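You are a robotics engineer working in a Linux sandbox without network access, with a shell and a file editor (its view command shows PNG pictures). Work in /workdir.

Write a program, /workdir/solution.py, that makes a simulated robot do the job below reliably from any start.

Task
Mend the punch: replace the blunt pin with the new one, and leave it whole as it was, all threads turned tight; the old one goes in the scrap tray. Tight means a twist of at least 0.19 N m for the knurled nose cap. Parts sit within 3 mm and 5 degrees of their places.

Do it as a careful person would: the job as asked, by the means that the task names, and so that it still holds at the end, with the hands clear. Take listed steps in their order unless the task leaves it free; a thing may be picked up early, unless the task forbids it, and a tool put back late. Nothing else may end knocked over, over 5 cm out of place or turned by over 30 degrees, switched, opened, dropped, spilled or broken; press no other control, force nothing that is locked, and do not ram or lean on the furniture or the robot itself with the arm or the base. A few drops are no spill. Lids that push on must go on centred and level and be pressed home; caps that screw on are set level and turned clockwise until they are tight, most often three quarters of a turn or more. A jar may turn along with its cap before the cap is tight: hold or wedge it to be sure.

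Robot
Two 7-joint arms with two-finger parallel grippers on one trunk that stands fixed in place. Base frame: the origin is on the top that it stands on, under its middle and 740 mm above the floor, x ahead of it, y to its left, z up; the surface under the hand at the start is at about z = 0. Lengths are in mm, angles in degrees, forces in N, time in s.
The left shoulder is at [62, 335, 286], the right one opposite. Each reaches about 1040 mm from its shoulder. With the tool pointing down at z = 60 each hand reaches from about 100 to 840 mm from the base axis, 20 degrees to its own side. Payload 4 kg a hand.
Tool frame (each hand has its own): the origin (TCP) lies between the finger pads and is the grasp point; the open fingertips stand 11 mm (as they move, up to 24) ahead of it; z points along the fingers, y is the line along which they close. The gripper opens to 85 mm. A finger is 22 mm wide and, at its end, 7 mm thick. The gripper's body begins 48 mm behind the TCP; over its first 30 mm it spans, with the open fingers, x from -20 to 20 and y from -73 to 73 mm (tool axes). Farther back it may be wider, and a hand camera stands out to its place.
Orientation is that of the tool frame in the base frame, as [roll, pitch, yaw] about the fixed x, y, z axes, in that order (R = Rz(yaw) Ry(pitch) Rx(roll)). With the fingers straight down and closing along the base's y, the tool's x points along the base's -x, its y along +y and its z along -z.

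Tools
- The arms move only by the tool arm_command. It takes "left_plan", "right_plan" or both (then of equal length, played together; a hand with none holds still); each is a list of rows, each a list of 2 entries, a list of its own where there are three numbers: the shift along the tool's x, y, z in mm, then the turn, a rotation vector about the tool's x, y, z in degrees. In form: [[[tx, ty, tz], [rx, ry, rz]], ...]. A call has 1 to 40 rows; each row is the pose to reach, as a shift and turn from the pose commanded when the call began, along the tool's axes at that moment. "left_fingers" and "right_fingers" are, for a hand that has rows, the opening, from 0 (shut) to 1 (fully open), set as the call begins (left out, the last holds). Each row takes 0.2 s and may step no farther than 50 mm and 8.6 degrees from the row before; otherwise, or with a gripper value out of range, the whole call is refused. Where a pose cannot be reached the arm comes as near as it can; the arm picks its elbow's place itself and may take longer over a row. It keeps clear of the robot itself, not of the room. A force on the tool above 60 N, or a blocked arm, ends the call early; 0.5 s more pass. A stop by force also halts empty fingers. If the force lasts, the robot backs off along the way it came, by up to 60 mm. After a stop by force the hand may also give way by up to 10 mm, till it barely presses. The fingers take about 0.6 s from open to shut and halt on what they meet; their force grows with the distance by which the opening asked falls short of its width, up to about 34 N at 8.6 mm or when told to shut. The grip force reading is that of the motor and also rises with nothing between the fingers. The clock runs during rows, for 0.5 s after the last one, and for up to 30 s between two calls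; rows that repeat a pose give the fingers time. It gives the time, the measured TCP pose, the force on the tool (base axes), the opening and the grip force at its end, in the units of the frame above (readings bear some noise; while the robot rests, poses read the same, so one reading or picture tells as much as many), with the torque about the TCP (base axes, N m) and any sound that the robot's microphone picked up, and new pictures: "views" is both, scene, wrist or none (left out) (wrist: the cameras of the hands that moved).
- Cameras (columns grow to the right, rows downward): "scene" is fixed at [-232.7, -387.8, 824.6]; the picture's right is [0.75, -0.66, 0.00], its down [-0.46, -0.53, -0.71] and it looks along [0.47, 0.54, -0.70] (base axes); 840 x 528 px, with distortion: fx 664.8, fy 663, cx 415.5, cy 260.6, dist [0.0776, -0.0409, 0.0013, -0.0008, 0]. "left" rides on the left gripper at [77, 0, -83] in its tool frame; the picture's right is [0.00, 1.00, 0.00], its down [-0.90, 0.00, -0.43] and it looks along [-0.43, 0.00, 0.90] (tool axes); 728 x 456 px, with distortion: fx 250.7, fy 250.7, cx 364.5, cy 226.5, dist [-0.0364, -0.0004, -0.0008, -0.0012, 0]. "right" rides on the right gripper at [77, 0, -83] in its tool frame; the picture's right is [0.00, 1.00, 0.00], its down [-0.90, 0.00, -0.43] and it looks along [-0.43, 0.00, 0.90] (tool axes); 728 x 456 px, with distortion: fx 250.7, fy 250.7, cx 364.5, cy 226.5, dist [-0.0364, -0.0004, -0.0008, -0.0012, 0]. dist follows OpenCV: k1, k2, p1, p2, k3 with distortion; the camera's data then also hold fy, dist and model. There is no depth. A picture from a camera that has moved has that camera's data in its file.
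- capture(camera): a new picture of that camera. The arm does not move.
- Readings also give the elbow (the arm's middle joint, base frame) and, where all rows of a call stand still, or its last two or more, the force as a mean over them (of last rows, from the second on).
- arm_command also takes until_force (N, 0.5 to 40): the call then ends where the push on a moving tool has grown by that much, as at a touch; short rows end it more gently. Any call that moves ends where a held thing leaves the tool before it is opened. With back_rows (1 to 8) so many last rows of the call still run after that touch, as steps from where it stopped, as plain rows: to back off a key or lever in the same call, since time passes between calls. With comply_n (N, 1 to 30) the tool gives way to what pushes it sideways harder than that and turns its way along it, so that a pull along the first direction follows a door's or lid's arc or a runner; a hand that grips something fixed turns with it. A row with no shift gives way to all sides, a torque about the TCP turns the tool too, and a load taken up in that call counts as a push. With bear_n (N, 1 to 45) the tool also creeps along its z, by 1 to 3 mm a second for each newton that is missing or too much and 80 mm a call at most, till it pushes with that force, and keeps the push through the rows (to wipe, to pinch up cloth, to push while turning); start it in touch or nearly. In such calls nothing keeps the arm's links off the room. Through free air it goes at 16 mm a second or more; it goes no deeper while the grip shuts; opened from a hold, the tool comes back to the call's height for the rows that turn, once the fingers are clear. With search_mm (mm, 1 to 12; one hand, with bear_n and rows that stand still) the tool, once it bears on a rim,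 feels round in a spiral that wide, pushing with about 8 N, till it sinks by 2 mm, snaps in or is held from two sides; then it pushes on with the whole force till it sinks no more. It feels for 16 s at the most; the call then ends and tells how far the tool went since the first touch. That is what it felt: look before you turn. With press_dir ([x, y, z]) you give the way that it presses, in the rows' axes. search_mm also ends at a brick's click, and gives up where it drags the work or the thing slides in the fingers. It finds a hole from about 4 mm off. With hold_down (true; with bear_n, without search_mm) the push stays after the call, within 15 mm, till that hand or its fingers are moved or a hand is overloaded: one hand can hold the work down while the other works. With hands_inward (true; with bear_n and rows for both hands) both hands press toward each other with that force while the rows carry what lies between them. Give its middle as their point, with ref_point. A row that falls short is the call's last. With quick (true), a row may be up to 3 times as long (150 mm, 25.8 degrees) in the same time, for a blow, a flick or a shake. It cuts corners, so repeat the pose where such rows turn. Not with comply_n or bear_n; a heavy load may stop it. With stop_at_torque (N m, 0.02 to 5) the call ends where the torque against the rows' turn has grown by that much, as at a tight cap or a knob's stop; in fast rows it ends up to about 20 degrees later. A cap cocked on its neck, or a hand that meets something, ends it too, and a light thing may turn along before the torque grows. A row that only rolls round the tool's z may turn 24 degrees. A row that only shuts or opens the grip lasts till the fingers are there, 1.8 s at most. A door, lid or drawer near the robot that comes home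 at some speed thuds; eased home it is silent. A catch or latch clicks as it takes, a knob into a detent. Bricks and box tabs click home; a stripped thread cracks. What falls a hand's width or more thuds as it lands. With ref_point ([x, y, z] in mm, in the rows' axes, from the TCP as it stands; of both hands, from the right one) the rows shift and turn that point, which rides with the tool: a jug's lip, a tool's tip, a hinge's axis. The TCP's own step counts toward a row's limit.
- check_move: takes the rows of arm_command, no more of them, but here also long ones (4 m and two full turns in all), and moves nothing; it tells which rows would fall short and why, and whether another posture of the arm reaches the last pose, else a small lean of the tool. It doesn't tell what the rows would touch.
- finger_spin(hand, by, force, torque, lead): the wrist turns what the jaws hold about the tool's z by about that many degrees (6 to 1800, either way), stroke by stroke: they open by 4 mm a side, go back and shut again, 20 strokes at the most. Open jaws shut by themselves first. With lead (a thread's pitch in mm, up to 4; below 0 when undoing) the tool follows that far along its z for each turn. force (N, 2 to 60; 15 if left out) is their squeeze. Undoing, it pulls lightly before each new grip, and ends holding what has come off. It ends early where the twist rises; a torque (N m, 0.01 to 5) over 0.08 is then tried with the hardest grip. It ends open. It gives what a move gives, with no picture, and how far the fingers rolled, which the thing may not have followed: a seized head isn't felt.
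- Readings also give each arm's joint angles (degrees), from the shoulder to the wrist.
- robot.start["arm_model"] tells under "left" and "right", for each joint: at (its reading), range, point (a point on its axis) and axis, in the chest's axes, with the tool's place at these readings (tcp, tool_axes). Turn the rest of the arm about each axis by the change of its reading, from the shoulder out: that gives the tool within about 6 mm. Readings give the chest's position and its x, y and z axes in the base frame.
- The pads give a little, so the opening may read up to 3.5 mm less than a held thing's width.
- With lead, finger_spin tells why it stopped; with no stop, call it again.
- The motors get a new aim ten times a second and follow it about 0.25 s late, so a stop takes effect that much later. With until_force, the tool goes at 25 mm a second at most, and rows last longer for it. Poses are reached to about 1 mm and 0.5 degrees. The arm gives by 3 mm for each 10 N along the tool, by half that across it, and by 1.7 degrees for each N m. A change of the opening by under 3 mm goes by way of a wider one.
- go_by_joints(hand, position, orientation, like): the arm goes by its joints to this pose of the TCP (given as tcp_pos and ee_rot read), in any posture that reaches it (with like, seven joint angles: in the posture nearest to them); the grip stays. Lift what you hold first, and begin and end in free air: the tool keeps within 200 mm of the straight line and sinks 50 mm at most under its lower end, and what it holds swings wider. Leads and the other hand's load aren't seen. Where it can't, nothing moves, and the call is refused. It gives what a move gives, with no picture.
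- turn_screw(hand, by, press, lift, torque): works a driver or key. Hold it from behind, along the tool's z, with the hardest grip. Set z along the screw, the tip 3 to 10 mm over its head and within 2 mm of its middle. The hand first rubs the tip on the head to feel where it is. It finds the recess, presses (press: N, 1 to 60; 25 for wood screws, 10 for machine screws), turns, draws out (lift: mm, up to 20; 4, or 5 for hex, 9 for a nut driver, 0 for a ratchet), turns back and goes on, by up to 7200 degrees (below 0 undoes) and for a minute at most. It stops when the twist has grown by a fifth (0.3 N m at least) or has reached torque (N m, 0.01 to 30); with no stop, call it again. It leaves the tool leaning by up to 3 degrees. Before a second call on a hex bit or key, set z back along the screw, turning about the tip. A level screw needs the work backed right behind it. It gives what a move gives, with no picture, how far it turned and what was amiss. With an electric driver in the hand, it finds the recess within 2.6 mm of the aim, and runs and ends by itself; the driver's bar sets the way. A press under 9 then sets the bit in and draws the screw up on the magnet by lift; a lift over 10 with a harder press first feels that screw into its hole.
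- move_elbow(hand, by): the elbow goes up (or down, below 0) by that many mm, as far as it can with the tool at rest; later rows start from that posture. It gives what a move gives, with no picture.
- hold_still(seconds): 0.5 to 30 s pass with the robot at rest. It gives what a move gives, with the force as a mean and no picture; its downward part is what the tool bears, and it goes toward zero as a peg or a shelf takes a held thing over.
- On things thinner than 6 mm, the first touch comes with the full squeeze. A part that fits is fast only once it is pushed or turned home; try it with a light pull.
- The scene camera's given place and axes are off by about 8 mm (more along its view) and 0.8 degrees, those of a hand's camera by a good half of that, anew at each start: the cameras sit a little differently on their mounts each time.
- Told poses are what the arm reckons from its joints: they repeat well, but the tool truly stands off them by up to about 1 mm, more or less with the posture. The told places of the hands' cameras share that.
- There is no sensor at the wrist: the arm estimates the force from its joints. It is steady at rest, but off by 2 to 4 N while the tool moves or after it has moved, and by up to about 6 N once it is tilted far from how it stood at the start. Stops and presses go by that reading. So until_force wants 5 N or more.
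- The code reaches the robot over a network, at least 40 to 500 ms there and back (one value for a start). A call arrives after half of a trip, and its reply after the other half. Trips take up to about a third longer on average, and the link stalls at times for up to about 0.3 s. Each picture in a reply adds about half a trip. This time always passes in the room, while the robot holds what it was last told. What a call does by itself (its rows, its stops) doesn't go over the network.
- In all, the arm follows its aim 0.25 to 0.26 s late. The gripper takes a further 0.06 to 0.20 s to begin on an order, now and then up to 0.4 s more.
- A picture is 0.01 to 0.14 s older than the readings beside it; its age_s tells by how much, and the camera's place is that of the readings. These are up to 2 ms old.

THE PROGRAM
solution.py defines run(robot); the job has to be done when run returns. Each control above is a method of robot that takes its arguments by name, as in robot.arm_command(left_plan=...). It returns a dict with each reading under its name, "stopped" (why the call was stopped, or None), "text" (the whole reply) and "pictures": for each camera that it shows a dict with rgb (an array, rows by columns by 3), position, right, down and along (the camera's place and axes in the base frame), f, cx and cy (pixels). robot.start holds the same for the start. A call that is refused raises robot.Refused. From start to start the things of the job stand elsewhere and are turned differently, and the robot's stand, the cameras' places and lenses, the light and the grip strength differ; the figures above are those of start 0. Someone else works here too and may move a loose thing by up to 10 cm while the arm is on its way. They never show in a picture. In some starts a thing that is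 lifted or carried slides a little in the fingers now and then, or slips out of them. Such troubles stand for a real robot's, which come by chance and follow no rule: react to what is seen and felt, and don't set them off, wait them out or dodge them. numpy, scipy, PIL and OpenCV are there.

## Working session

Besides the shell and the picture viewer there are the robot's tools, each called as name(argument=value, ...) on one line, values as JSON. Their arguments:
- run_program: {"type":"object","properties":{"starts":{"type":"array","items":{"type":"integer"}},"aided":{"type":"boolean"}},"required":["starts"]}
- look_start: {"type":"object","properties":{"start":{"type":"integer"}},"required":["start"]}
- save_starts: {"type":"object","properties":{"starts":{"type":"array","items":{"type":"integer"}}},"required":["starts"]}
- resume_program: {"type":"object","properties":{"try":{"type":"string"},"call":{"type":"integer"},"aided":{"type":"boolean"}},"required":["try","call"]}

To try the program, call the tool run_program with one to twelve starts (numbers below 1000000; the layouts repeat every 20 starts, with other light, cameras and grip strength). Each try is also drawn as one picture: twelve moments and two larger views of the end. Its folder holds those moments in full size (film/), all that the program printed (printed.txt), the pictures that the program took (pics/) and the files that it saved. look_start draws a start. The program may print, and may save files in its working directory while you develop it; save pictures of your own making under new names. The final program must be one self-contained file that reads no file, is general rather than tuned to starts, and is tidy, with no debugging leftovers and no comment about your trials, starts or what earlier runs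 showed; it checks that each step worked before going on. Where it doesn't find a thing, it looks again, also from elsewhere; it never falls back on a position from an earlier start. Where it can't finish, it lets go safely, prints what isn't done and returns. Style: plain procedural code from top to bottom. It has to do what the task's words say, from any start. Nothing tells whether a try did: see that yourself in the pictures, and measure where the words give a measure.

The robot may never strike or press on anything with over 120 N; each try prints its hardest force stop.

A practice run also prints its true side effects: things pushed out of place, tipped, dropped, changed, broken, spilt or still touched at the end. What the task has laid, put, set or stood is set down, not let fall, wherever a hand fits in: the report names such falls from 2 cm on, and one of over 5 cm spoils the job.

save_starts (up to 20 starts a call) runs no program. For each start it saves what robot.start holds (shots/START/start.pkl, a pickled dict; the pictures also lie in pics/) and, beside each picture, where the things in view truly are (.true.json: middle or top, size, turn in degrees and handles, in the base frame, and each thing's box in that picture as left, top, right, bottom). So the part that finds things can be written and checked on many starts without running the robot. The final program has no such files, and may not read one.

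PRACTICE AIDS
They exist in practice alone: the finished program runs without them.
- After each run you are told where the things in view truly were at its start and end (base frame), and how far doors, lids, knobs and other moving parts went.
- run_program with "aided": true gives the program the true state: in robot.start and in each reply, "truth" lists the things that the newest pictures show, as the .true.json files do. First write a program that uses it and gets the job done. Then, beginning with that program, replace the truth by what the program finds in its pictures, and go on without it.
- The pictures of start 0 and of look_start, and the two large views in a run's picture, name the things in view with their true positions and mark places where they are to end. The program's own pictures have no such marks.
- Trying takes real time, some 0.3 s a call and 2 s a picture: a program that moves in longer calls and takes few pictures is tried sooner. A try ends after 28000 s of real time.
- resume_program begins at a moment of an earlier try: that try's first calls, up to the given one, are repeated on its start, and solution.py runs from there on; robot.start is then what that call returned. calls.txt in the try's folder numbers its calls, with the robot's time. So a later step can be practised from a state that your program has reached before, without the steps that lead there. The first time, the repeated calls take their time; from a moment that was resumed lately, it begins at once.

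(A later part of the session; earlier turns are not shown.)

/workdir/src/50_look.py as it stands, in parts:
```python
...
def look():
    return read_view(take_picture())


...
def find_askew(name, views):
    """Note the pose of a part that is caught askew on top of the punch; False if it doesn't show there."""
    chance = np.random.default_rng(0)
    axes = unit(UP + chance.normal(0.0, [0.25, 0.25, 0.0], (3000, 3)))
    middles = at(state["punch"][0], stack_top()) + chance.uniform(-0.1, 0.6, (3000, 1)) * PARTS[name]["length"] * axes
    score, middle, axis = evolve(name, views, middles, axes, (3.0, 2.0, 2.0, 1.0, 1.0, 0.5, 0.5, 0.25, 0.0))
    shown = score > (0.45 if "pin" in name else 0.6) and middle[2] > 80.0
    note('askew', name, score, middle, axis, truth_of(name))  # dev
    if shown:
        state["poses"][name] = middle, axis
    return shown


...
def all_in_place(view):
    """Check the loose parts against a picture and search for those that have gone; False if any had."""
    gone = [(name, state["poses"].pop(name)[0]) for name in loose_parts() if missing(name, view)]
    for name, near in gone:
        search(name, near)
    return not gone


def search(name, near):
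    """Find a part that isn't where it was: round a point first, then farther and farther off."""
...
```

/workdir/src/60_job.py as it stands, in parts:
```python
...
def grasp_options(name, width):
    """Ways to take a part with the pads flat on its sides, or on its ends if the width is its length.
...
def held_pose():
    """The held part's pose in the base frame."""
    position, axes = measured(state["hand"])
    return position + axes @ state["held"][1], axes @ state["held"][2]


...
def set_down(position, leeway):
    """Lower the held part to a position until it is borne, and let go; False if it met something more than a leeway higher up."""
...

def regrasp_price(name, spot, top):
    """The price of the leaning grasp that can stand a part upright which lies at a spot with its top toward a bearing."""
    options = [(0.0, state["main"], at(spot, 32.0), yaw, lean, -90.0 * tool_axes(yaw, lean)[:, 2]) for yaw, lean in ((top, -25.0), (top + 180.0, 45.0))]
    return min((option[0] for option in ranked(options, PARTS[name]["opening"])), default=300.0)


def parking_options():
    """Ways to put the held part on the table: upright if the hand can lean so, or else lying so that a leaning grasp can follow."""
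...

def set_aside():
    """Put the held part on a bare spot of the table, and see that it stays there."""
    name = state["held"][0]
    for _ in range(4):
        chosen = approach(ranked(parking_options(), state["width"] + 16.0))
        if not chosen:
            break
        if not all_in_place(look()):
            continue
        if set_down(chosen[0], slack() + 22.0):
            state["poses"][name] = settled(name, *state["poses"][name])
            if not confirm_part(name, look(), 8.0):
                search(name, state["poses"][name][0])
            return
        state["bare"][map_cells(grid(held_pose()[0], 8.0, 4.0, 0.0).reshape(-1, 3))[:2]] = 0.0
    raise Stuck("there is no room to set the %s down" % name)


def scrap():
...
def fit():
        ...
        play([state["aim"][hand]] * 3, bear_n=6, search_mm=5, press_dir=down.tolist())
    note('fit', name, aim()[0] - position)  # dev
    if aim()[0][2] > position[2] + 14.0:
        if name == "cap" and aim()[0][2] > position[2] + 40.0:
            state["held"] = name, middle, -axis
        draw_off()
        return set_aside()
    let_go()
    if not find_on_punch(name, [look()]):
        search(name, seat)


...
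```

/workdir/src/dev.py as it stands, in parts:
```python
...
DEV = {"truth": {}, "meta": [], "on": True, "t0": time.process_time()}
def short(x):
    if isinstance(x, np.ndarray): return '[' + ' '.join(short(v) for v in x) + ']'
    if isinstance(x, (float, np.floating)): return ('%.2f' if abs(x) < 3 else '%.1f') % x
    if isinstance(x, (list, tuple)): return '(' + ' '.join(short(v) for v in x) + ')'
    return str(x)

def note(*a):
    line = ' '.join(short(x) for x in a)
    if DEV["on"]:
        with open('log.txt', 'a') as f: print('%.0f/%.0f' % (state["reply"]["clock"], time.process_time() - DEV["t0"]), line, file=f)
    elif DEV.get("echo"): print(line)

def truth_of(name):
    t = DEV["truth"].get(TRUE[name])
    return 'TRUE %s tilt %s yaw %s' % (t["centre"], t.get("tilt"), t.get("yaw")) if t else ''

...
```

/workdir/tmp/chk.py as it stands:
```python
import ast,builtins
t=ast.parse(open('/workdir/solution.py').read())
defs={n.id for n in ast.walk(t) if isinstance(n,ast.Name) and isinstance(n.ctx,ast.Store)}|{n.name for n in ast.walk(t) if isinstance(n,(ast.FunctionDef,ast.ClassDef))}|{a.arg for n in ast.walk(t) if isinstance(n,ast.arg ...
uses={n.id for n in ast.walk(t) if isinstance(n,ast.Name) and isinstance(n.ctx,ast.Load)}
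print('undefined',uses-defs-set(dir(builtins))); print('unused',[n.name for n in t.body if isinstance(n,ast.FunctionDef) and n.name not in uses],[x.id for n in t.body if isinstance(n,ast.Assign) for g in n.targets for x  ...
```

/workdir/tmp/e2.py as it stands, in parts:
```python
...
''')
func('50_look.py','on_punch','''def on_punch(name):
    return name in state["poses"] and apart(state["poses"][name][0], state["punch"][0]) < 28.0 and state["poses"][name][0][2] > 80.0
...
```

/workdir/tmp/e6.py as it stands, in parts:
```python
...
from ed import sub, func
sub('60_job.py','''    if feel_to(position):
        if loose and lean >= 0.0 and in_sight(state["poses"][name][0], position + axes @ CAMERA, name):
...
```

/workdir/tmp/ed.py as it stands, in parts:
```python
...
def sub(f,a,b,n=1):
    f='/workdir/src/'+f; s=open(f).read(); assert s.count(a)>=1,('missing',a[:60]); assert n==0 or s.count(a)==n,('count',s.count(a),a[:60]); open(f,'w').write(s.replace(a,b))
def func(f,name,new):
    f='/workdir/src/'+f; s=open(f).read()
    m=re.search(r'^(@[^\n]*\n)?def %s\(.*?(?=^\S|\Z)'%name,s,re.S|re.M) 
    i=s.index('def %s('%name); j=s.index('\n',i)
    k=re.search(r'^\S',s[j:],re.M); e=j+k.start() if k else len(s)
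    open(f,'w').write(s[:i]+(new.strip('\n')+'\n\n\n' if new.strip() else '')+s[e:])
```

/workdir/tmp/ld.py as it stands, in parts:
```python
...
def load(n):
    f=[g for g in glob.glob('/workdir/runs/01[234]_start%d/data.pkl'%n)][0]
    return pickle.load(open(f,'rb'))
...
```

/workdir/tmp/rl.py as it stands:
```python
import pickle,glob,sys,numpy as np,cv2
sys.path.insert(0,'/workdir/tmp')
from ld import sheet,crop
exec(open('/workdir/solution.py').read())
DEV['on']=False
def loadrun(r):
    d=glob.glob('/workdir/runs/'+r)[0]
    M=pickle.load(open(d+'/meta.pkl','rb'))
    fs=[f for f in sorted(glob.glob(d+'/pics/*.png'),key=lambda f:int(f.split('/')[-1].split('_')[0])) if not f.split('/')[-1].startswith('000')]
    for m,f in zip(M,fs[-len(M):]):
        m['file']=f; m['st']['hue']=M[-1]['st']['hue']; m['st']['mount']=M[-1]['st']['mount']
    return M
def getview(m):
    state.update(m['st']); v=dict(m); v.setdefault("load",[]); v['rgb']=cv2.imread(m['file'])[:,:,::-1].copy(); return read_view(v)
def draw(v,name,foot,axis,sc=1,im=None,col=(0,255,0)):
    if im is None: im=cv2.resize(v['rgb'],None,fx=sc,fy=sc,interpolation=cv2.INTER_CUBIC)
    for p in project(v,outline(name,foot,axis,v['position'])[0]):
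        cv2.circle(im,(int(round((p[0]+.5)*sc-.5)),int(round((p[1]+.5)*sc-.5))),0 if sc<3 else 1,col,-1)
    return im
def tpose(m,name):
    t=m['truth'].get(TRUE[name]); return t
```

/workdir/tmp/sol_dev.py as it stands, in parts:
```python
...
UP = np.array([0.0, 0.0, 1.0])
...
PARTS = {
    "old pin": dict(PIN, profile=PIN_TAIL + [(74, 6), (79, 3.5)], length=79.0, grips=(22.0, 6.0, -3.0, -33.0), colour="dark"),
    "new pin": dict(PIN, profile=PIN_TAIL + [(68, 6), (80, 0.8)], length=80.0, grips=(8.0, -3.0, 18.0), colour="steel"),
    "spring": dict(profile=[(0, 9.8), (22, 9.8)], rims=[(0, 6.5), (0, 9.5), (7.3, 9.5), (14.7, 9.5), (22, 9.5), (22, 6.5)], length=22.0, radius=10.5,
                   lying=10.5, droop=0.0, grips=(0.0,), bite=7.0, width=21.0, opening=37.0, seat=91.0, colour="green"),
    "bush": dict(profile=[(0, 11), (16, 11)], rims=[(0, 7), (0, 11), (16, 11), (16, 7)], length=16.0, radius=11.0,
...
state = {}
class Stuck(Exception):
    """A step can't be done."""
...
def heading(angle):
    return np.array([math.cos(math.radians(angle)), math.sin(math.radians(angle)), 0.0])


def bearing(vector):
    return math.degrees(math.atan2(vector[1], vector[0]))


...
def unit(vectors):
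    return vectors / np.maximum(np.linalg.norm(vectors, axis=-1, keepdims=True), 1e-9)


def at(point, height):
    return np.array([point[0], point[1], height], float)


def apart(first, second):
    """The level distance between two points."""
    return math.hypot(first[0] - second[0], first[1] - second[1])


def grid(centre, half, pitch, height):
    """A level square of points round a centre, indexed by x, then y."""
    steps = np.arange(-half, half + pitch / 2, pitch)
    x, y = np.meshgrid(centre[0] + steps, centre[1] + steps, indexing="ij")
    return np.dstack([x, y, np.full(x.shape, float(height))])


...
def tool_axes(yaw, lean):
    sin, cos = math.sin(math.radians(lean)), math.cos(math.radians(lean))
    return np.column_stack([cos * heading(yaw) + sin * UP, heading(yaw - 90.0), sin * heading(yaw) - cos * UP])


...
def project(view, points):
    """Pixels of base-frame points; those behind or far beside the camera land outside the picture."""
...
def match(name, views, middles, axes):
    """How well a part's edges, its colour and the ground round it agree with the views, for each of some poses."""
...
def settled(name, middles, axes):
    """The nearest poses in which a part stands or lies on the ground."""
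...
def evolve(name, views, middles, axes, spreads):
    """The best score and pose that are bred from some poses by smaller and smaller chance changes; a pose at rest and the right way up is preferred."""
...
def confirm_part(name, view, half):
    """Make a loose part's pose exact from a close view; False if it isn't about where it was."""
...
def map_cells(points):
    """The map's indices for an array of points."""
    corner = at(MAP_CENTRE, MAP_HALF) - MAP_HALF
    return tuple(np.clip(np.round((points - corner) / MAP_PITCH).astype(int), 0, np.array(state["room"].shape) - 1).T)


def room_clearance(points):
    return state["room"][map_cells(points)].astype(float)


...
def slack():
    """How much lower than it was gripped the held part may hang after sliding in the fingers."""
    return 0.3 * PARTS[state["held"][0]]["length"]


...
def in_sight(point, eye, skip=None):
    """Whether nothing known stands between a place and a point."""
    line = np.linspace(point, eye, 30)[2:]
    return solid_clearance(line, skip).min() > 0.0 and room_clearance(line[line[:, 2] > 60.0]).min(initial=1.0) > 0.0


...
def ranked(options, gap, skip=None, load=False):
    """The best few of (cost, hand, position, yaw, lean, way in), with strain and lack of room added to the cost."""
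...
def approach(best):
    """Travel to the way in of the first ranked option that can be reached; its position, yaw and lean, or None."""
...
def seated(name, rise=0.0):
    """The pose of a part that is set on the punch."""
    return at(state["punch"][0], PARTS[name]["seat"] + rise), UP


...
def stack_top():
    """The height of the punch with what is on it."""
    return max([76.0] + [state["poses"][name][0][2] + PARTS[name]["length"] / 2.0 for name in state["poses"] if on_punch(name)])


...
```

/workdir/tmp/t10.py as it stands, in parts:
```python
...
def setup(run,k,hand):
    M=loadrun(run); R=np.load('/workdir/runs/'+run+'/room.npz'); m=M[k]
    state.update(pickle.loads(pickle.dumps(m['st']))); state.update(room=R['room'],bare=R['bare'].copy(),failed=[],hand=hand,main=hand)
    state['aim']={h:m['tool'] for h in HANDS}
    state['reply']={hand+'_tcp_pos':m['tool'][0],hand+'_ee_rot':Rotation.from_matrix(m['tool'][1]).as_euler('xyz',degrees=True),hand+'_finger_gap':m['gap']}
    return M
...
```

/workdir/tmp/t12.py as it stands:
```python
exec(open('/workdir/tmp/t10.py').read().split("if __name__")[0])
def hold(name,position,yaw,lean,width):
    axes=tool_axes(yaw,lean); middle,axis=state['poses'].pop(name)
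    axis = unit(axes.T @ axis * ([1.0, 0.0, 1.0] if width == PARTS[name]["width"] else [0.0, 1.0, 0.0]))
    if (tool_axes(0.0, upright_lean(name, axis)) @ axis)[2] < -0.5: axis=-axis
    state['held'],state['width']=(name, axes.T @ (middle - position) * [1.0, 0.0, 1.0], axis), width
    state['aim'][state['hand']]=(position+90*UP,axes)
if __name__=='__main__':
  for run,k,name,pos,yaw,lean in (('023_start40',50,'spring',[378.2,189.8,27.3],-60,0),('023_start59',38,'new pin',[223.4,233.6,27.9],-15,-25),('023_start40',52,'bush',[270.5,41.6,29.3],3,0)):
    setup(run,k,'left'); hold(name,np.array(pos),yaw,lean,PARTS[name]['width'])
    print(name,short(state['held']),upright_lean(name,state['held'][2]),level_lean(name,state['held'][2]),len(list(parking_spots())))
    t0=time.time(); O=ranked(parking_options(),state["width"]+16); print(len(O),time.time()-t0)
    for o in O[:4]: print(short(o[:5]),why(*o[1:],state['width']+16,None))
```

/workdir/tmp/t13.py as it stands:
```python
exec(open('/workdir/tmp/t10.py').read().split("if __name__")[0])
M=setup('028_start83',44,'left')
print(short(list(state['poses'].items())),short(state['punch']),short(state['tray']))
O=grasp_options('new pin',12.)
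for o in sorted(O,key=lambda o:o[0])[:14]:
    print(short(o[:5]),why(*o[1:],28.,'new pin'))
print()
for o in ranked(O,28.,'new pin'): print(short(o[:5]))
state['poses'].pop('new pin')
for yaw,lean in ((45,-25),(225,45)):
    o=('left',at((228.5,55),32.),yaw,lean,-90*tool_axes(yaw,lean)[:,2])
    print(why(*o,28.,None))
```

```bash
cd /workdir && sed -i "s/setup('028_start83',44/setup('028_start83',46/" tmp/t13.py && python tmp/t13.py
```

```text
((cap ([378.9 -46.9 29.0] [0.00 0.00 1.00])) (bush ([377.9 -170.0 8.0] [0.00 0.00 1.00])) (spring ([402.9 54.4 11.0] [0.00 0.00 1.00])) (old pin ([280.1 -310.8 14.4] [0.05 0.99 0.14])) (new pin ([230.1 54.4 8.7] [0.69 0.72 -0.10]))) ([253.5 -70.0 0.00] 89.9) ([279.0 -311.0 0.00] 90.0)
(44.9 left [251.8 76.9 24.3] -133.9 55.0) (strain 0.00 room 0.00 [345.1 173.8 50.1] solid 49.0 [360.7 96.2 62.5] low 24.3 fore 63.1)
(52.9 left [243.1 68.0 24.3] -133.9 55.0) (strain 0.00 room 0.00 [336.4 164.8 50.1] solid 44.2 [241.2 34.3 19.8] low 24.3 fore 59.0)
(58.2 left [245.1 70.0 27.4] 46.1 -35.0) (strain 3.1 room 0.00 [347.1 175.9 59.6] solid 43.8 [275.5 33.8 53.5] low 34.5 fore 84.6)
(60.9 left [259.6 85.1 24.3] -133.9 55.0) (strain 0.00 room 0.00 [352.9 182.0 50.1] solid 49.1 [357.7 93.2 67.8] low 24.3 fore 63.2)
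(66.2 left [236.9 61.6 27.4] 46.1 -35.0) (strain 4.9 room 0.00 [339.0 167.5 59.6] solid 40.0 [245.5 30.1 22.7] low 34.5 fore 87.9)
(74.2 left [252.4 77.6 27.4] 46.1 -35.0) (strain 1.49 room 0.00 [339.2 167.8 56.2] solid 51.5 [282.8 41.5 53.5] low 34.5 fore 80.0)
(104.8 right [251.8 76.9 24.3] -133.9 55.0) (strain 51.4 room 0.00 [345.1 173.8 50.1] solid 49.0 [360.7 96.2 62.5] low 24.3 fore 58.2)
(112.8 right [243.1 68.0 24.3] -133.9 55.0) (strain 47.5 room 0.00 [336.4 164.8 50.1] solid 44.2 [241.2 34.3 19.8] low 24.3 fore 59.0)
(112.9 right [245.1 70.0 27.4] 46.1 -35.0) (strain 4.5 room 0.00 [347.1 175.9 59.6] solid 43.8 [275.5 33.8 53.5] low 34.5 fore 84.6)
(120.8 right [259.6 85.1 24.3] -133.9 55.0) (strain inf room 0.00 [352.9 182.0 50.1] solid 49.1 [357.7 93.2 67.8] low 24.3 fore 56.6)
(120.9 right [236.9 61.6 27.4] 46.1 -35.0) (strain 1.06 room 0.00 [339.0 167.5 59.6] solid 40.0 [245.5 30.1 22.7] low 34.5 fore 87.9)
(128.9 right [252.4 77.6 27.4] 46.1 -35.0) (strain 7.6 room 0.00 [339.2 167.8 56.2] solid 51.5 [282.8 41.5 53.5] low 34.5 fore 80.0)
(153.9 left [235.6 60.2 25.5] -133.9 0.00) (strain 8.1 room 63.2 [287.4 88.0 120.5] solid 31.9 [248.3 21.5 43.9] low 63.6 fore 189.6)
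(159.2 left [235.6 60.2 25.5] 46.1 0.00) (strain 8.1 room 39.0 [306.3 133.6 105.5] solid 31.9 [248.3 21.5 43.9] low 63.6 fore 189.6)

(168.0 left [235.6 60.2 25.5] -133.9 0.00)
(173.4 left [235.6 60.2 25.5] 46.1 0.00)
(174.9 left [231.9 56.4 27.5] -133.9 -15.0)
(175.6 left [228.0 52.3 25.5] -133.9 0.00)
(177.8 left [239.2 63.9 27.5] -133.9 15.0)
(180.2 left [231.9 56.4 27.5] 46.1 15.0)
(181.0 left [228.0 52.3 25.5] 46.1 0.00)
(184.3 left [242.5 67.3 25.5] -133.9 0.00)
(184.9 left [229.1 53.5 27.9] -133.9 -25.0)
(185.2 left [239.2 63.9 27.5] 46.1 -15.0)
(strain 9.0 room 8.8 [328.4 133.7 61.4] solid 34.1 [237.2 24.1 24.4] low 58.6 fore 112.6)
(strain 0.00 room 15.0 [331.7 132.8 80.8] solid 32.1 [226.8 22.2 23.1] low 45.5 fore 75.9)
```

```bash
cd /workdir && cat > tmp/t14.py <<'E'
exec(open('/workdir/tmp/t10.py').read().split("if __name__")[0])
M=setup('028_start86',67,'left')
V=[getview(M[i]) for i in (65,66,67)]
p=np.array([631.,282.,10.])
print('room',room_clearance(np.array([p,p+30*UP,p+90*UP])))
ims=[]
for v in V:
    im=v['rgb'].copy(); u=project(v,p); cv2.circle(im,(int(u[0]),int(u[1])),14,(255,0,0),1); ims.append(im)
    print(u,in_sight(p+5*UP,v['position']))
cv2.imwrite('/workdir/tmp/o.png',np.vstack([np.hstack(ims[:2]),np.hstack([ims[2],ims[2]*0])])[:,:,::-1])
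E
python tmp/t14.py
```

```text
room [ 0.      10.      31.96875]
[406.495483   316.70736614] True
[508.19047673 123.27433839] True
[234.10819657  77.12066966] True
```

View /workdir/tmp/o.png

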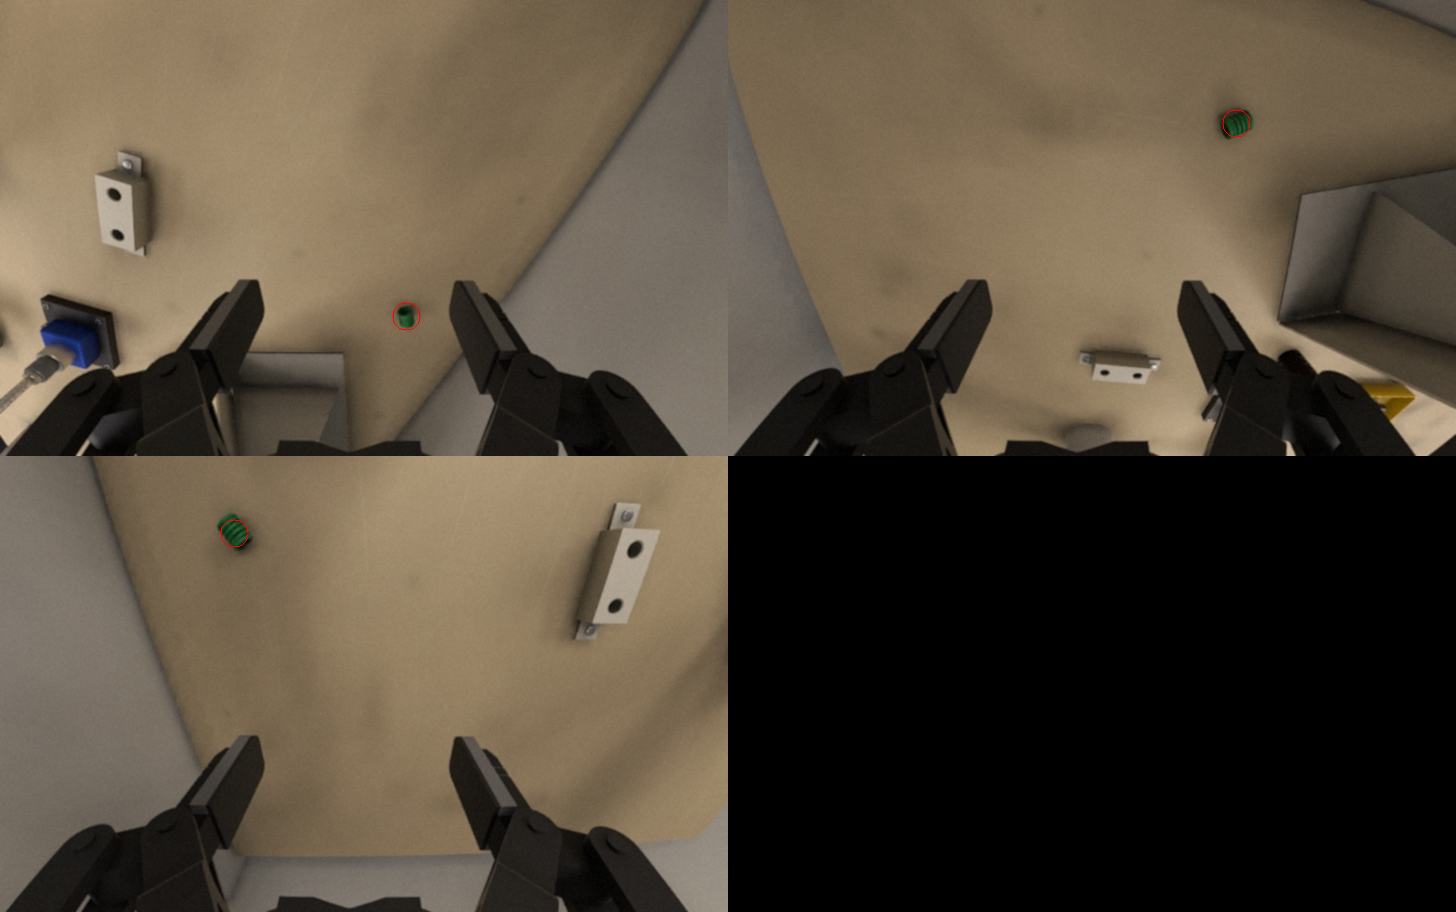

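```bash
cd /workdir && cat > tmp/t15.py <<'E'
exec(open('/workdir/tmp/t10.py').read().split("if __name__")[0])
import glob
DEV['echo']=False
for f in sorted(glob.glob('/workdir/runs/02[0-9]_start*/searches.pkl')):
    run=f.split('/')[-2]; S=pickle.load(open(f,'rb')); M=None
    for s in S[1:]:
        if apart(s['spot'],s['punch'][0])>90 or len(s['idx'])<2 or not s['truth']: continue
        t=s['truth']; c=np.array(t['centre'])
        onp=apart(c,s['punch'][0])<28 and c[2]>78
        if not onp: continue
        try:
            if M is None: M=setup(run,s['idx'][0],'left')
            V=[getview(M[i]) for i in s['idx']]
        except Exception as e: print(run,'err',e); break
        state['poses']=dict(s['poses']); name=s['name']; state['poses'].pop(name,None)
        shifts = np.array(list(itertools.product((-1.2, 0.0, 1.2), (-1.2, 0.0, 1.2), np.arange(-3.0, 30.0, 0.5))))
        scores = match(name, V, seated(name)[0] + shifts, UP) - 0.1 * (shifts[:, 2] > 5.0)
        chance = np.random.default_rng(0)
        axes = unit(UP + chance.normal(0.0, [0.25, 0.25, 0.0], (3000, 3)))
        middles = at(state["punch"][0], stack_top()) + chance.uniform(-0.6, 0.6, (3000, 1)) * PARTS[name]["length"] * axes
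        sc, middle, axis = evolve(name, V, middles, axes, (3.0, 2.0, 2.0, 1.0, 1.0, 0.5, 0.5, 0.25, 0.0))
        print(run,name,'up',short(scores.max()),shifts[scores.argmax(),2],'askew',short((sc,middle,axis)),'tilt %.0f'%math.degrees(math.acos(abs(axis[2]))),'TRUE',c,t['tilt'],flush=True)
E
python tmp/t15.py
```

```text
020_start21 bush up 0.70 -1.5 askew (0.32 [152.4 -21.5 88.3] [0.14 -0.08 0.99]) tilt 10 TRUE [153. -20. 110.] 0
020_start33 old pin up 0.87 -2.5 askew (0.84 [203.0 28.8 93.5] [-0.01 -0.02 1.00]) tilt 1 TRUE [203.  30.  97.] 0
021_start31 bush up 0.89 -1.0 askew (0.38 [470.3 -97.8 88.5] [-0.01 -0.00 1.00]) tilt 0 TRUE [470. -97. 110.] 0
021_start31 bush up -0.11 -3.0 askew (1.04 [468.9 -99.8 81.3] [0.08 -0.01 1.00]) tilt 4 TRUE [469. -98.  83.] 0
021_start32 bush up 0.76 -3.0 askew (0.65 [202.5 28.8 99.6] [0.09 0.11 0.99]) tilt 8 TRUE [203.  30. 105.] 180
021_start34 bush up 0.87 -1.5 askew (0.41 [201.9 30.3 89.0] [-0.03 0.02 1.00]) tilt 2 TRUE [203.  30. 110.] 0
021_start34 spring up 0.89 -2.5 askew (0.84 [200.7 30.1 88.2] [0.04 0.01 1.00]) tilt 2 TRUE [202.  30.  91.] 0
021_start34 cap up 1.12 -1.0 askew (1.06 [200.9 30.3 98.8] [0.01 0.00 1.00]) tilt 1 TRUE [203.  30. 100.] 0
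021_start35 spring up 0.84 -3.0 askew (0.81 [253.9 -17.8 86.0] [0.01 -0.01 1.00]) tilt 1 TRUE [253. -19.  91.] 0
021_start36 new pin up 0.61 2.0 askew (0.56 [202.1 79.8 98.6] [0.01 -0.01 1.00]) tilt 1 TRUE [203.  80.  97.] 0
021_start36 bush up -0.08 -3.0 askew (0.67 [204.0 80.2 86.3] [0.00 -0.04 1.00]) tilt 2 TRUE [203.  80.  88.] 0
021_start38 old pin up 0.95 -2.5 askew (0.89 [202.4 30.1 94.2] [0.01 0.00 1.00]) tilt 0 TRUE [203.  30.  97.] 0
022_start51 new pin up 0.49 -0.5 askew (0.48 [471.1 -97.6 97.0] [0.01 -0.02 1.00]) tilt 1 TRUE [470. -97.  97.] 0
022_start51 new pin up 0.53 -0.5 askew (0.50 [471.2 -98.0 96.9] [0.00 -0.00 1.00]) tilt 0 TRUE [470. -97.  97.] 0
023_start48 new pin up 0.61 0.5 askew (0.58 [151.7 -69.8 97.2] [0.01 -0.02 1.00]) tilt 1 TRUE [153. -70.  97.] 0
023_start54 new pin up 0.68 1.0 askew (0.64 [202.7 29.3 97.3] [-0.00 0.00 1.00]) tilt 0 TRUE [203.  30.  97.] 0
023_start57 bush up 0.85 -1.0 askew (0.60 [252.8 -70.0 108.8] [0.40 -0.90 0.17]) tilt 80 TRUE [253. -70. 110.] 0
023_start57 new pin up 0.20 3.5 askew (0.58 [266.2 -64.6 107.7] [0.38 0.14 0.91]) tilt 24 TRUE [266. -65. 109.] 22
023_start59 spring up 0.92 -3.0 askew (1.07 [200.2 -71.3 84.5] [0.01 0.01 1.00]) tilt 1 TRUE [201. -71.  86.] 0
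024_start66 bush up 0.91 -1.0 askew (0.62 [202.7 79.4 112.7] [-0.09 -0.02 1.00]) tilt 5 TRUE [203.  80. 110.] 0
025_start79 bush up 0.93 -1.5 askew (0.34 [204.5 -72.1 111.7] [-0.79 0.58 -0.19]) tilt 79 TRUE [203. -70. 110.] 0
026_start82 new pin up 0.56 1.0 askew (0.51 [203.0 -20.1 97.9] [0.00 -0.00 1.00]) tilt 0 TRUE [203. -20.  97.] 0
028_start83 spring up 0.79 -3.0 askew (1.07 [255.0 -71.9 83.8] [0.02 0.00 1.00]) tilt 1 TRUE [256. -72.  86.] 0
028_start84 new pin up 0.63 1.5 askew (0.58 [203.6 130.8 98.1] [0.01 -0.01 1.00]) tilt 1 TRUE [203. 130.  97.] 0
028_start84 spring up 0.21 27.5 askew (1.15 [205.1 126.3 131.5] [0.14 -0.45 0.88]) tilt 28 TRUE [205. 125. 133.] 28
028_start84 cap up 0.97 -0.5 askew (0.93 [203.1 130.5 99.0] [0.03 -0.00 1.00]) tilt 2 TRUE [203. 130. 100.] 0
028_start85 spring up 0.78 -2.5 askew (0.16 [200.7 120.0 47.0] [0.00 0.00 1.00]) tilt 0 TRUE [203. 130.  91.] 0
028_start85 bush up 0.48 21.0 askew (1.08 [203.6 132.6 130.0] [0.01 0.37 0.93]) tilt 21 TRUE [203. 132. 132.] 21
028_start85 cap up 0.99 -0.5 askew (0.91 [203.9 130.1 99.8] [-0.01 -0.01 1.00]) tilt 1 TRUE [203. 130. 100.] 0
028_start86 new pin up 0.59 1.0 askew (0.53 [202.5 79.3 98.2] [0.01 -0.01 1.00]) tilt 0 TRUE [203.  80.  97.] 0
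028_start86 bush up 0.68 19.5 askew (1.12 [202.2 80.7 130.0] [0.01 0.30 0.95]) tilt 17 TRUE [203.  82. 131.] 16
028_start86 bush up -0.10 -3.0 askew (0.22 [200.1 70.0 44.0] [0.00 0.00 1.00]) tilt 0 TRUE [203.  80.  88.] 0
028_start86 cap up 0.37 -1.0 askew (1.10 [198.3 78.1 109.6] [-0.27 -0.09 0.96]) tilt 16 TRUE [199.  79. 111.] 16
028_start87 new pin up 0.69 1.0 askew (0.64 [202.8 129.7 97.4] [-0.00 0.01 1.00]) tilt 1 TRUE [203. 130.  97.] 0
028_start87 bush up 0.51 20.0 askew (1.16 [203.5 131.7 130.1] [0.13 0.31 0.94]) tilt 19 TRUE [204. 132. 132.] 19
028_start87 bush up -0.08 -3.0 askew (0.14 [201.4 138.9 44.0] [0.00 0.00 1.00]) tilt 0 TRUE [204. 131.  83.] 0
028_start87 cap up 1.15 -1.0 askew (1.11 [202.0 129.6 99.0] [0.02 0.01 1.00]) tilt 1 TRUE [203. 130. 100.] 0
028_start88 new pin up 0.49 0.5 askew (0.48 [152.2 -69.2 97.1] [0.02 -0.02 1.00]) tilt 1 TRUE [153. -70.  97.] 0
028_start88 spring up 0.65 -3.0 askew (0.22 [138.9 -75.2 49.8] [0.42 0.13 0.90]) tilt 26 TRUE [153. -70.  91.] 0
028_start88 bush up 0.48 21.0 askew (0.96 [153.5 -67.5 130.3] [0.14 0.37 0.92]) tilt 23 TRUE [154. -68. 132.] 21
```

```bash
cd /workdir && cat > tmp/e1.py <<'E'
exec(open('/workdir/tmp/ed.py').read())
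func('50_look.py','find_on_punch','''
def find_seated(name, views):
    """Note a part as seated on the punch if it shows there, and no better higher up; False if not."""
    shifts = np.array(list(itertools.product((-1.2, 0.0, 1.2), (-1.2, 0.0, 1.2), np.arange(-3.0, 30.0, 0.5))))
    scores = match(name, views, seated(name)[0] + shifts, UP) - 0.1 * (shifts[:, 2] > 5.0)
    shown = scores.max() > (0.33 if "pin" in name else 0.5) and shifts[scores.argmax(), 2] <= 5.0
    note('on punch', name, scores.max(), shifts[scores.argmax(), 2], truth_of(name))  # dev
    if shown:
        state["poses"][name] = seated(name)
    return shown
''')
sub('50_look.py','find_on_punch','find_seated',0)
sub('60_job.py','find_on_punch','find_seated',0)
sub('50_look.py','chance.uniform(-0.1, 0.6, (3000, 1))','chance.uniform(-0.5, 0.6, (3000, 1))')
sub('50_look.py','caught askew on top of the punch','caught high or askew on the punch')
func('60_job.py','regrasp_price','''
def regrasp_price(name, spot, top):
    """The price of the leaning grasp that can stand a part upright which lies at a spot with its top toward a bearing."""
    options = [(0.0, state["main"], at(spot, 25.0) + reach * heading(top), yaw, lean, -130.0 * tool_axes(yaw, lean)[:, 2])
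               for yaw, lean, reach in ((top, -35.0, 22.0), (top + 180.0, 55.0, 31.0))]
    return min((option[0] for option in ranked(options, PARTS[name]["opening"])), default=300.0)
''')
func('60_job.py','set_aside','''
def set_aside():
    """Put the held part on a bare spot of the table that hasn't been tried, and see that it stays there."""
    name = state["held"][0]
    for _ in range(4):
        chosen = approach(ranked(parking_options(), state["width"] + 16.0))
        if not chosen:
            break
        if not all_in_place(look()):
            continue
        state["bare"][map_cells(grid(held_pose()[0], 8.0, 4.0, 0.0).reshape(-1, 3))[:2]] = 0.0
        if set_down(chosen[0], slack() + 22.0):
            state["poses"][name] = settled(name, *state["poses"][name])
            if not confirm_part(name, look(), 8.0):
                search(name, state["poses"][name][0])
            return
    raise Stuck("there is no room to set the %s down" % name)
''')
E
python tmp/e1.py && python build.py && cat > tmp/t13.py <<'E'
exec(open('/workdir/tmp/t12.py').read().split("if __name__")[0])
for run,k,name in (('028_start83',46,'new pin'),('023_start59',38,'new pin')):
    M=setup(run,k,'left')
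    O=ranked(grasp_options(name,12.),28.,name); o=O[0]; print('grasp',short(o[:5]))
    hold(name,o[2],o[3],o[4],12.)
    t0=time.time(); P=ranked(parking_options(),28.); print(time.time()-t0)
    held=state['held']
    for p in P[:5]:
        axes=tool_axes(p[3],p[4]); state['poses'][name]=settled(name,p[2]+axes@held[1],axes@held[2]); state['held']=None
        G=ranked(grasp_options(name,12.),28.,name)
        print(short(p[:5]),'->',short(G[0][:5]))
        state['poses'].pop(name); state['held']=held
E
python tmp/t13.py
```

```text
1605 linesTraceback (most recent call last):
  File "/workdir/tmp/t13.py", line 1, in <module>
    exec(open('/workdir/tmp/t12.py').read().split("if __name__")[0])
    ~~~~^^^^^^^^^^^^^^^^^^^^^^^^^^^^^^^^^^^^^^^^^^^^^^^^^^^^^^^^^^^^
  File "<string>", line 1
    exec(open('/workdir/tmp/t10.py').read().split("
                                                  ^
SyntaxError: unterminated string literal (detected at line 1)
```

```bash
cd /workdir && sed -i "1s/.*/exec(open('\/workdir\/tmp\/t12.py').read().split(\"\\\\nif __name__\")[0])/" tmp/t13.py && head -1 tmp/t13.py && python tmp/t13.py
```

```text
exec(open('/workdir/tmp/t12.py').read().split("\nif __name__")[0])
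grasp (168.0 left [235.6 60.2 25.5] -133.9 0.00)
4.325817584991455
(54.8 left [249.0 75.6 27.9] 45.0 -5.5) -> (60.7 left [238.2 64.7 27.4] -135.0 -35.0)
(60.0 left [274.0 50.6 27.9] 45.0 -5.5) -> (68.3 left [271.5 48.0 27.4] -135.0 -35.0)
(61.4 left [249.0 50.6 27.9] 45.0 -5.5) -> (66.7 left [238.2 39.7 27.4] -135.0 -35.0)
(63.0 left [274.0 75.6 27.9] 45.0 -5.5) -> (58.9 left [263.2 64.7 27.4] -135.0 -35.0)
(63.4 left [183.0 84.5 27.9] -135.0 -5.5) -> (55.8 left [200.6 102.1 24.3] -135.0 55.0)
grasp (187.2 left [224.0 233.3 27.9] -15.4 -25.0)
3.2219982147216797
(71.0 left [205.8 104.8 29.5] 0.00 -30.5) -> (64.5 left [171.3 104.8 24.3] 0.00 55.0)
(77.6 left [425.4 77.6 29.5] -135.0 -30.5) -> (60.7 left [442.9 95.1 27.4] 45.0 -35.0)
(80.0 left [254.8 57.1 29.5] 45.0 -30.5) -> (72.1 left [237.3 39.5 27.4] -135.0 -35.0)
(81.5 left [500.4 102.6 29.5] -135.0 -30.5) -> (64.7 left [517.9 120.1 27.4] 45.0 -35.0)
(83.3 left [475.4 102.6 29.5] -135.0 -30.5) -> (60.7 left [492.9 120.1 27.4] 45.0 -35.0)
```

```bash
cd /workdir && echo '{}' > tmp/dev.json && cat build.py && python build.py final && python tmp/chk.py; grep -n "DEV\|note(\|dev_" solution.py | head
```

```text
import glob,sys
src=''.join(open(f).read() for f in sorted(glob.glob('/workdir/src/[0-9]*.py')))
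if 'final' in sys.argv:
    src=''.join(l for l in src.splitlines(True) if not l.rstrip().endswith('# dev'))
else:
    src+=open('/workdir/src/dev.py').read()
open('/workdir/solution.py','w').write(src)
compile(src,'solution.py','exec'); print(len(src.splitlines()),'lines')
1471 lines
undefined set()
unused ['run'] []
```

run_program(starts=[100,101,102,103,104,105,106,107,108,109])

```text
start 100: the program ran to its end; ended at 592 s after 258 calls; force stops 0; side effects: none; picture: runs/029_start100/film.png
truly, at the start (base frame, mm): new pin middle [112.0, 82.0, 40.0], turned -89.0 degrees; knurled nose cap middle [203.0, 80.0, 94.0], turned -90.0 degrees; blunt pin middle [203.0, 80.0, 97.0], turned -90.0 degrees; scrap tray top [228.0, -160.0, 4.0], turned -90.0 degrees; marking punch leaflet middle [528.0, 160.0, 133.0], turned -96.0 degrees; scrap tray middle [228.0, -160.0, 14.0], turned -90.0 degrees
truly, at the end (base frame, mm): new pin middle [203.0, 80.0, 97.0], turned -89.0 degrees; knurled nose cap middle [203.0, 80.0, 94.0], turned 89.0 degrees; blunt pin middle [226.0, -156.0, 13.0], turned -178.0 degrees; scrap tray top [228.0, -161.0, 4.0], turned -90.0 degrees; scrap tray middle [228.0, -161.0, 14.0], turned -90.0 degrees; marking punch leaflet middle [528.0, 160.0, 133.0], turned -96.0 degrees
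The punch is mended and the old pin is in the scrap tray.

start 101: the program ran to its end; ended at 530 s after 253 calls; force stops 0; side effects: none; picture: runs/029_start101/film.png
truly, at the start (base frame, mm): new pin middle [188.0, -89.0, 40.0], turned -91.0 degrees; knurled nose cap middle [153.0, -20.0, 94.0], turned -90.0 degrees; blunt pin middle [153.0, -20.0, 97.0], turned -90.0 degrees; scrap tray top [178.0, -260.0, 4.0], turned -90.0 degrees; marking punch leaflet middle [494.0, -79.0, 133.0], turned -92.0 degrees; scrap tray middle [178.0, -260.0, 14.0], turned -90.0 degrees
truly, at the end (base frame, mm): new pin middle [153.0, -20.0, 97.0], turned -91.0 degrees; knurled nose cap middle [153.0, -20.0, 94.0], turned -94.0 degrees; blunt pin middle [186.0, -255.0, 13.0], turned 8.0 degrees; scrap tray top [178.0, -260.0, 4.0], turned -90.0 degrees; scrap tray middle [178.0, -260.0, 14.0], turned -90.0 degrees; marking punch leaflet middle [494.0, -79.0, 133.0], turned -92.0 degrees
The punch is mended and the old pin is in the scrap tray.

start 102: the program ran to its end; ended at 612 s after 295 calls; force stops 0; side effects: none; picture: runs/029_start102/film.png
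truly, at the start (base frame, mm): new pin middle [256.0, 208.0, 40.0], turned 126.0 degrees; knurled nose cap middle [203.0, -20.0, 94.0], turned -90.0 degrees; blunt pin middle [203.0, -20.0, 97.0], turned -90.0 degrees; scrap tray top [228.0, -260.0, 4.0], turned -90.0 degrees; scrap tray middle [228.0, -260.0, 14.0], turned -90.0 degrees; marking punch leaflet middle [617.0, 113.0, 133.0], turned -85.0 degrees
truly, at the end (base frame, mm): new pin middle [203.0, -20.0, 97.0], turned 141.0 degrees; knurled nose cap middle [203.0, -20.0, 94.0], turned 51.0 degrees; blunt pin middle [214.0, -256.0, 13.0], turned -138.0 degrees; scrap tray top [228.0, -261.0, 4.0], turned -90.0 degrees; scrap tray middle [228.0, -261.0, 14.0], turned -90.0 degrees
The punch is mended and the old pin is in the scrap tray.

start 103: the program ran to its end; ended at 619 s after 265 calls; force stops 0; side effects: none; picture: runs/029_start103/film.png
truly, at the start (base frame, mm): new pin middle [265.0, -2.0, 40.0], turned 69.0 degrees; knurled nose cap middle [253.0, -70.0, 94.0], turned -90.0 degrees; blunt pin middle [253.0, -70.0, 97.0], turned -90.0 degrees; scrap tray top [278.0, -310.0, 4.0], turned -90.0 degrees; marking punch leaflet middle [558.0, -35.0, 133.0], turned -97.0 degrees; scrap tray middle [278.0, -310.0, 14.0], turned -90.0 degrees
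truly, at the end (base frame, mm): new pin middle [253.0, -70.0, 97.0], turned 77.0 degrees; knurled nose cap middle [253.0, -70.0, 94.0], turned -102.0 degrees; blunt pin middle [279.0, -308.0, 13.0], turned 2.0 degrees; scrap tray top [278.0, -310.0, 4.0], turned -90.0 degrees; marking punch leaflet middle [558.0, -35.0, 133.0], turned -97.0 degrees; scrap tray middle [278.0, -310.0, 14.0], turned -90.0 degrees
The punch is mended and the old pin is in the scrap tray.

start 104: the program ran to its end; ended at 480 s after 253 calls; force stops 0; side effects: none; picture: runs/029_start104/film.png
truly, at the start (base frame, mm): new pin middle [150.0, 95.0, 40.0], turned 11.0 degrees; knurled nose cap middle [203.0, 130.0, 94.0], turned -90.0 degrees; blunt pin middle [203.0, 130.0, 97.0], turned -90.0 degrees; scrap tray top [228.0, -110.0, 4.0], turned -90.0 degrees; marking punch leaflet middle [581.0, 144.0, 133.0], turned -94.0 degrees; scrap tray middle [228.0, -110.0, 14.0], turned -90.0 degrees
truly, at the end (base frame, mm): new pin middle [203.0, 130.0, 97.0], turned 11.0 degrees; knurled nose cap middle [203.0, 130.0, 94.0], turned -69.0 degrees; blunt pin middle [223.0, -112.0, 13.0], turned -13.0 degrees; scrap tray top [228.0, -110.0, 4.0], turned -90.0 degrees; scrap tray middle [228.0, -110.0, 14.0], turned -90.0 degrees; marking punch leaflet middle [581.0, 144.0, 133.0], turned -94.0 degrees
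The punch is mended and the old pin is in the scrap tray.

start 105: the program ran to its end; ended at 554 s after 286 calls; force stops 0; side effects: none; picture: runs/029_start105/film.png
truly, at the start (base frame, mm): new pin middle [94.0, 125.0, 40.0], turned 45.0 degrees; knurled nose cap middle [203.0, 130.0, 94.0], turned -90.0 degrees; blunt pin middle [203.0, 130.0, 97.0], turned -90.0 degrees; scrap tray top [228.0, -110.0, 4.0], turned -90.0 degrees; marking punch leaflet middle [570.0, 29.0, 133.0], turned -85.0 degrees; scrap tray middle [228.0, -110.0, 14.0], turned -90.0 degrees
truly, at the end (base frame, mm): new pin middle [203.0, 130.0, 97.0], turned 45.0 degrees; knurled nose cap middle [203.0, 130.0, 94.0], turned 89.0 degrees; blunt pin middle [229.0, -114.0, 13.0], turned -11.0 degrees; scrap tray top [228.0, -110.0, 4.0], turned -90.0 degrees; scrap tray middle [228.0, -110.0, 14.0], turned -90.0 degrees; marking punch leaflet middle [570.0, 29.0, 133.0], turned -85.0 degrees
The punch is mended and the old pin is in the scrap tray.

start 106: the program ran to its end; ended at 522 s after 266 calls; force stops 0; side effects: none; picture: runs/029_start106/film.png
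truly, at the start (base frame, mm): new pin middle [155.0, 12.0, 40.0], turned -156.0 degrees; knurled nose cap middle [203.0, 80.0, 94.0], turned -90.0 degrees; blunt pin middle [203.0, 80.0, 97.0], turned -90.0 degrees; scrap tray top [228.0, -160.0, 4.0], turned -90.0 degrees; marking punch leaflet middle [557.0, -52.0, 133.0], turned -70.0 degrees; scrap tray middle [228.0, -160.0, 14.0], turned -90.0 degrees
truly, at the end (base frame, mm): new pin middle [203.0, 80.0, 97.0], turned -156.0 degrees; knurled nose cap middle [203.0, 80.0, 94.0], turned 2.0 degrees; blunt pin middle [250.0, -158.0, 13.0], turned -34.0 degrees; scrap tray top [228.0, -160.0, 4.0], turned -90.0 degrees; scrap tray middle [228.0, -160.0, 14.0], turned -90.0 degrees; marking punch leaflet middle [557.0, -52.0, 133.0], turned -70.0 degrees
The punch is mended and the old pin is in the scrap tray.

start 107: the program ran to its end; ended at 503 s after 270 calls; force stops 0; side effects: none; picture: runs/029_start107/film.png
truly, at the start (base frame, mm): new pin middle [286.0, 201.0, 40.0], turned -88.0 degrees; knurled nose cap middle [203.0, 130.0, 94.0], turned -90.0 degrees; blunt pin middle [203.0, 130.0, 97.0], turned -90.0 degrees; scrap tray top [228.0, -110.0, 4.0], turned -90.0 degrees; marking punch leaflet middle [555.0, 198.0, 133.0], turned -107.0 degrees; scrap tray middle [228.0, -110.0, 14.0], turned -90.0 degrees
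truly, at the end (base frame, mm): new pin middle [203.0, 130.0, 97.0], turned -89.0 degrees; knurled nose cap middle [203.0, 130.0, 94.0], turned 89.0 degrees; blunt pin middle [211.0, -107.0, 13.0], turned 168.0 degrees; scrap tray top [228.0, -110.0, 4.0], turned -90.0 degrees; scrap tray middle [228.0, -110.0, 14.0], turned -90.0 degrees; marking punch leaflet middle [555.0, 198.0, 133.0], turned -107.0 degrees
The punch is mended and the old pin is in the scrap tray.

start 108: the program ran to its end; ended at 488 s after 256 calls; force stops 0; side effects: none; picture: runs/029_start108/film.png
truly, at the start (base frame, mm): new pin middle [220.0, 51.0, 40.0], turned 156.0 degrees; knurled nose cap middle [153.0, -70.0, 94.0], turned -90.0 degrees; blunt pin middle [153.0, -70.0, 97.0], turned -90.0 degrees; scrap tray top [178.0, -310.0, 4.0], turned -90.0 degrees; marking punch leaflet middle [488.0, 10.0, 133.0], turned -104.0 degrees
truly, at the end (base frame, mm): new pin middle [153.0, -70.0, 97.0], turned 157.0 degrees; knurled nose cap middle [153.0, -70.0, 94.0], turned 115.0 degrees; blunt pin middle [171.0, -307.0, 13.0], turned 178.0 degrees; scrap tray top [178.0, -310.0, 4.0], turned -90.0 degrees; scrap tray middle [178.0, -310.0, 14.0], turned -90.0 degrees; marking punch leaflet middle [488.0, 10.0, 133.0], turned -104.0 degrees
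The punch is mended and the old pin is in the scrap tray.

start 109: the program ran to its end; ended at 532 s after 272 calls; force stops 0; side effects: none; picture: runs/029_start109/film.png
truly, at the start (base frame, mm): new pin middle [145.0, 19.0, 40.0], turned 177.0 degrees; knurled nose cap middle [253.0, -20.0, 94.0], turned -90.0 degrees; blunt pin middle [253.0, -20.0, 97.0], turned -90.0 degrees; scrap tray top [278.0, -260.0, 4.0], turned -90.0 degrees; marking punch leaflet middle [528.0, -105.0, 133.0], turned -106.0 degrees; scrap tray middle [278.0, -260.0, 14.0], turned -90.0 degrees
truly, at the end (base frame, mm): new pin middle [253.0, -20.0, 97.0], turned 178.0 degrees; knurled nose cap middle [253.0, -20.0, 94.0], turned 59.0 degrees; blunt pin middle [292.0, -255.0, 13.0], turned -166.0 degrees; scrap tray top [278.0, -260.0, 4.0], turned -90.0 degrees; marking punch leaflet middle [528.0, -105.0, 133.0], turned -106.0 degrees; scrap tray middle [278.0, -260.0, 14.0], turned -90.0 degrees
The punch is mended and the old pin is in the scrap tray.
```

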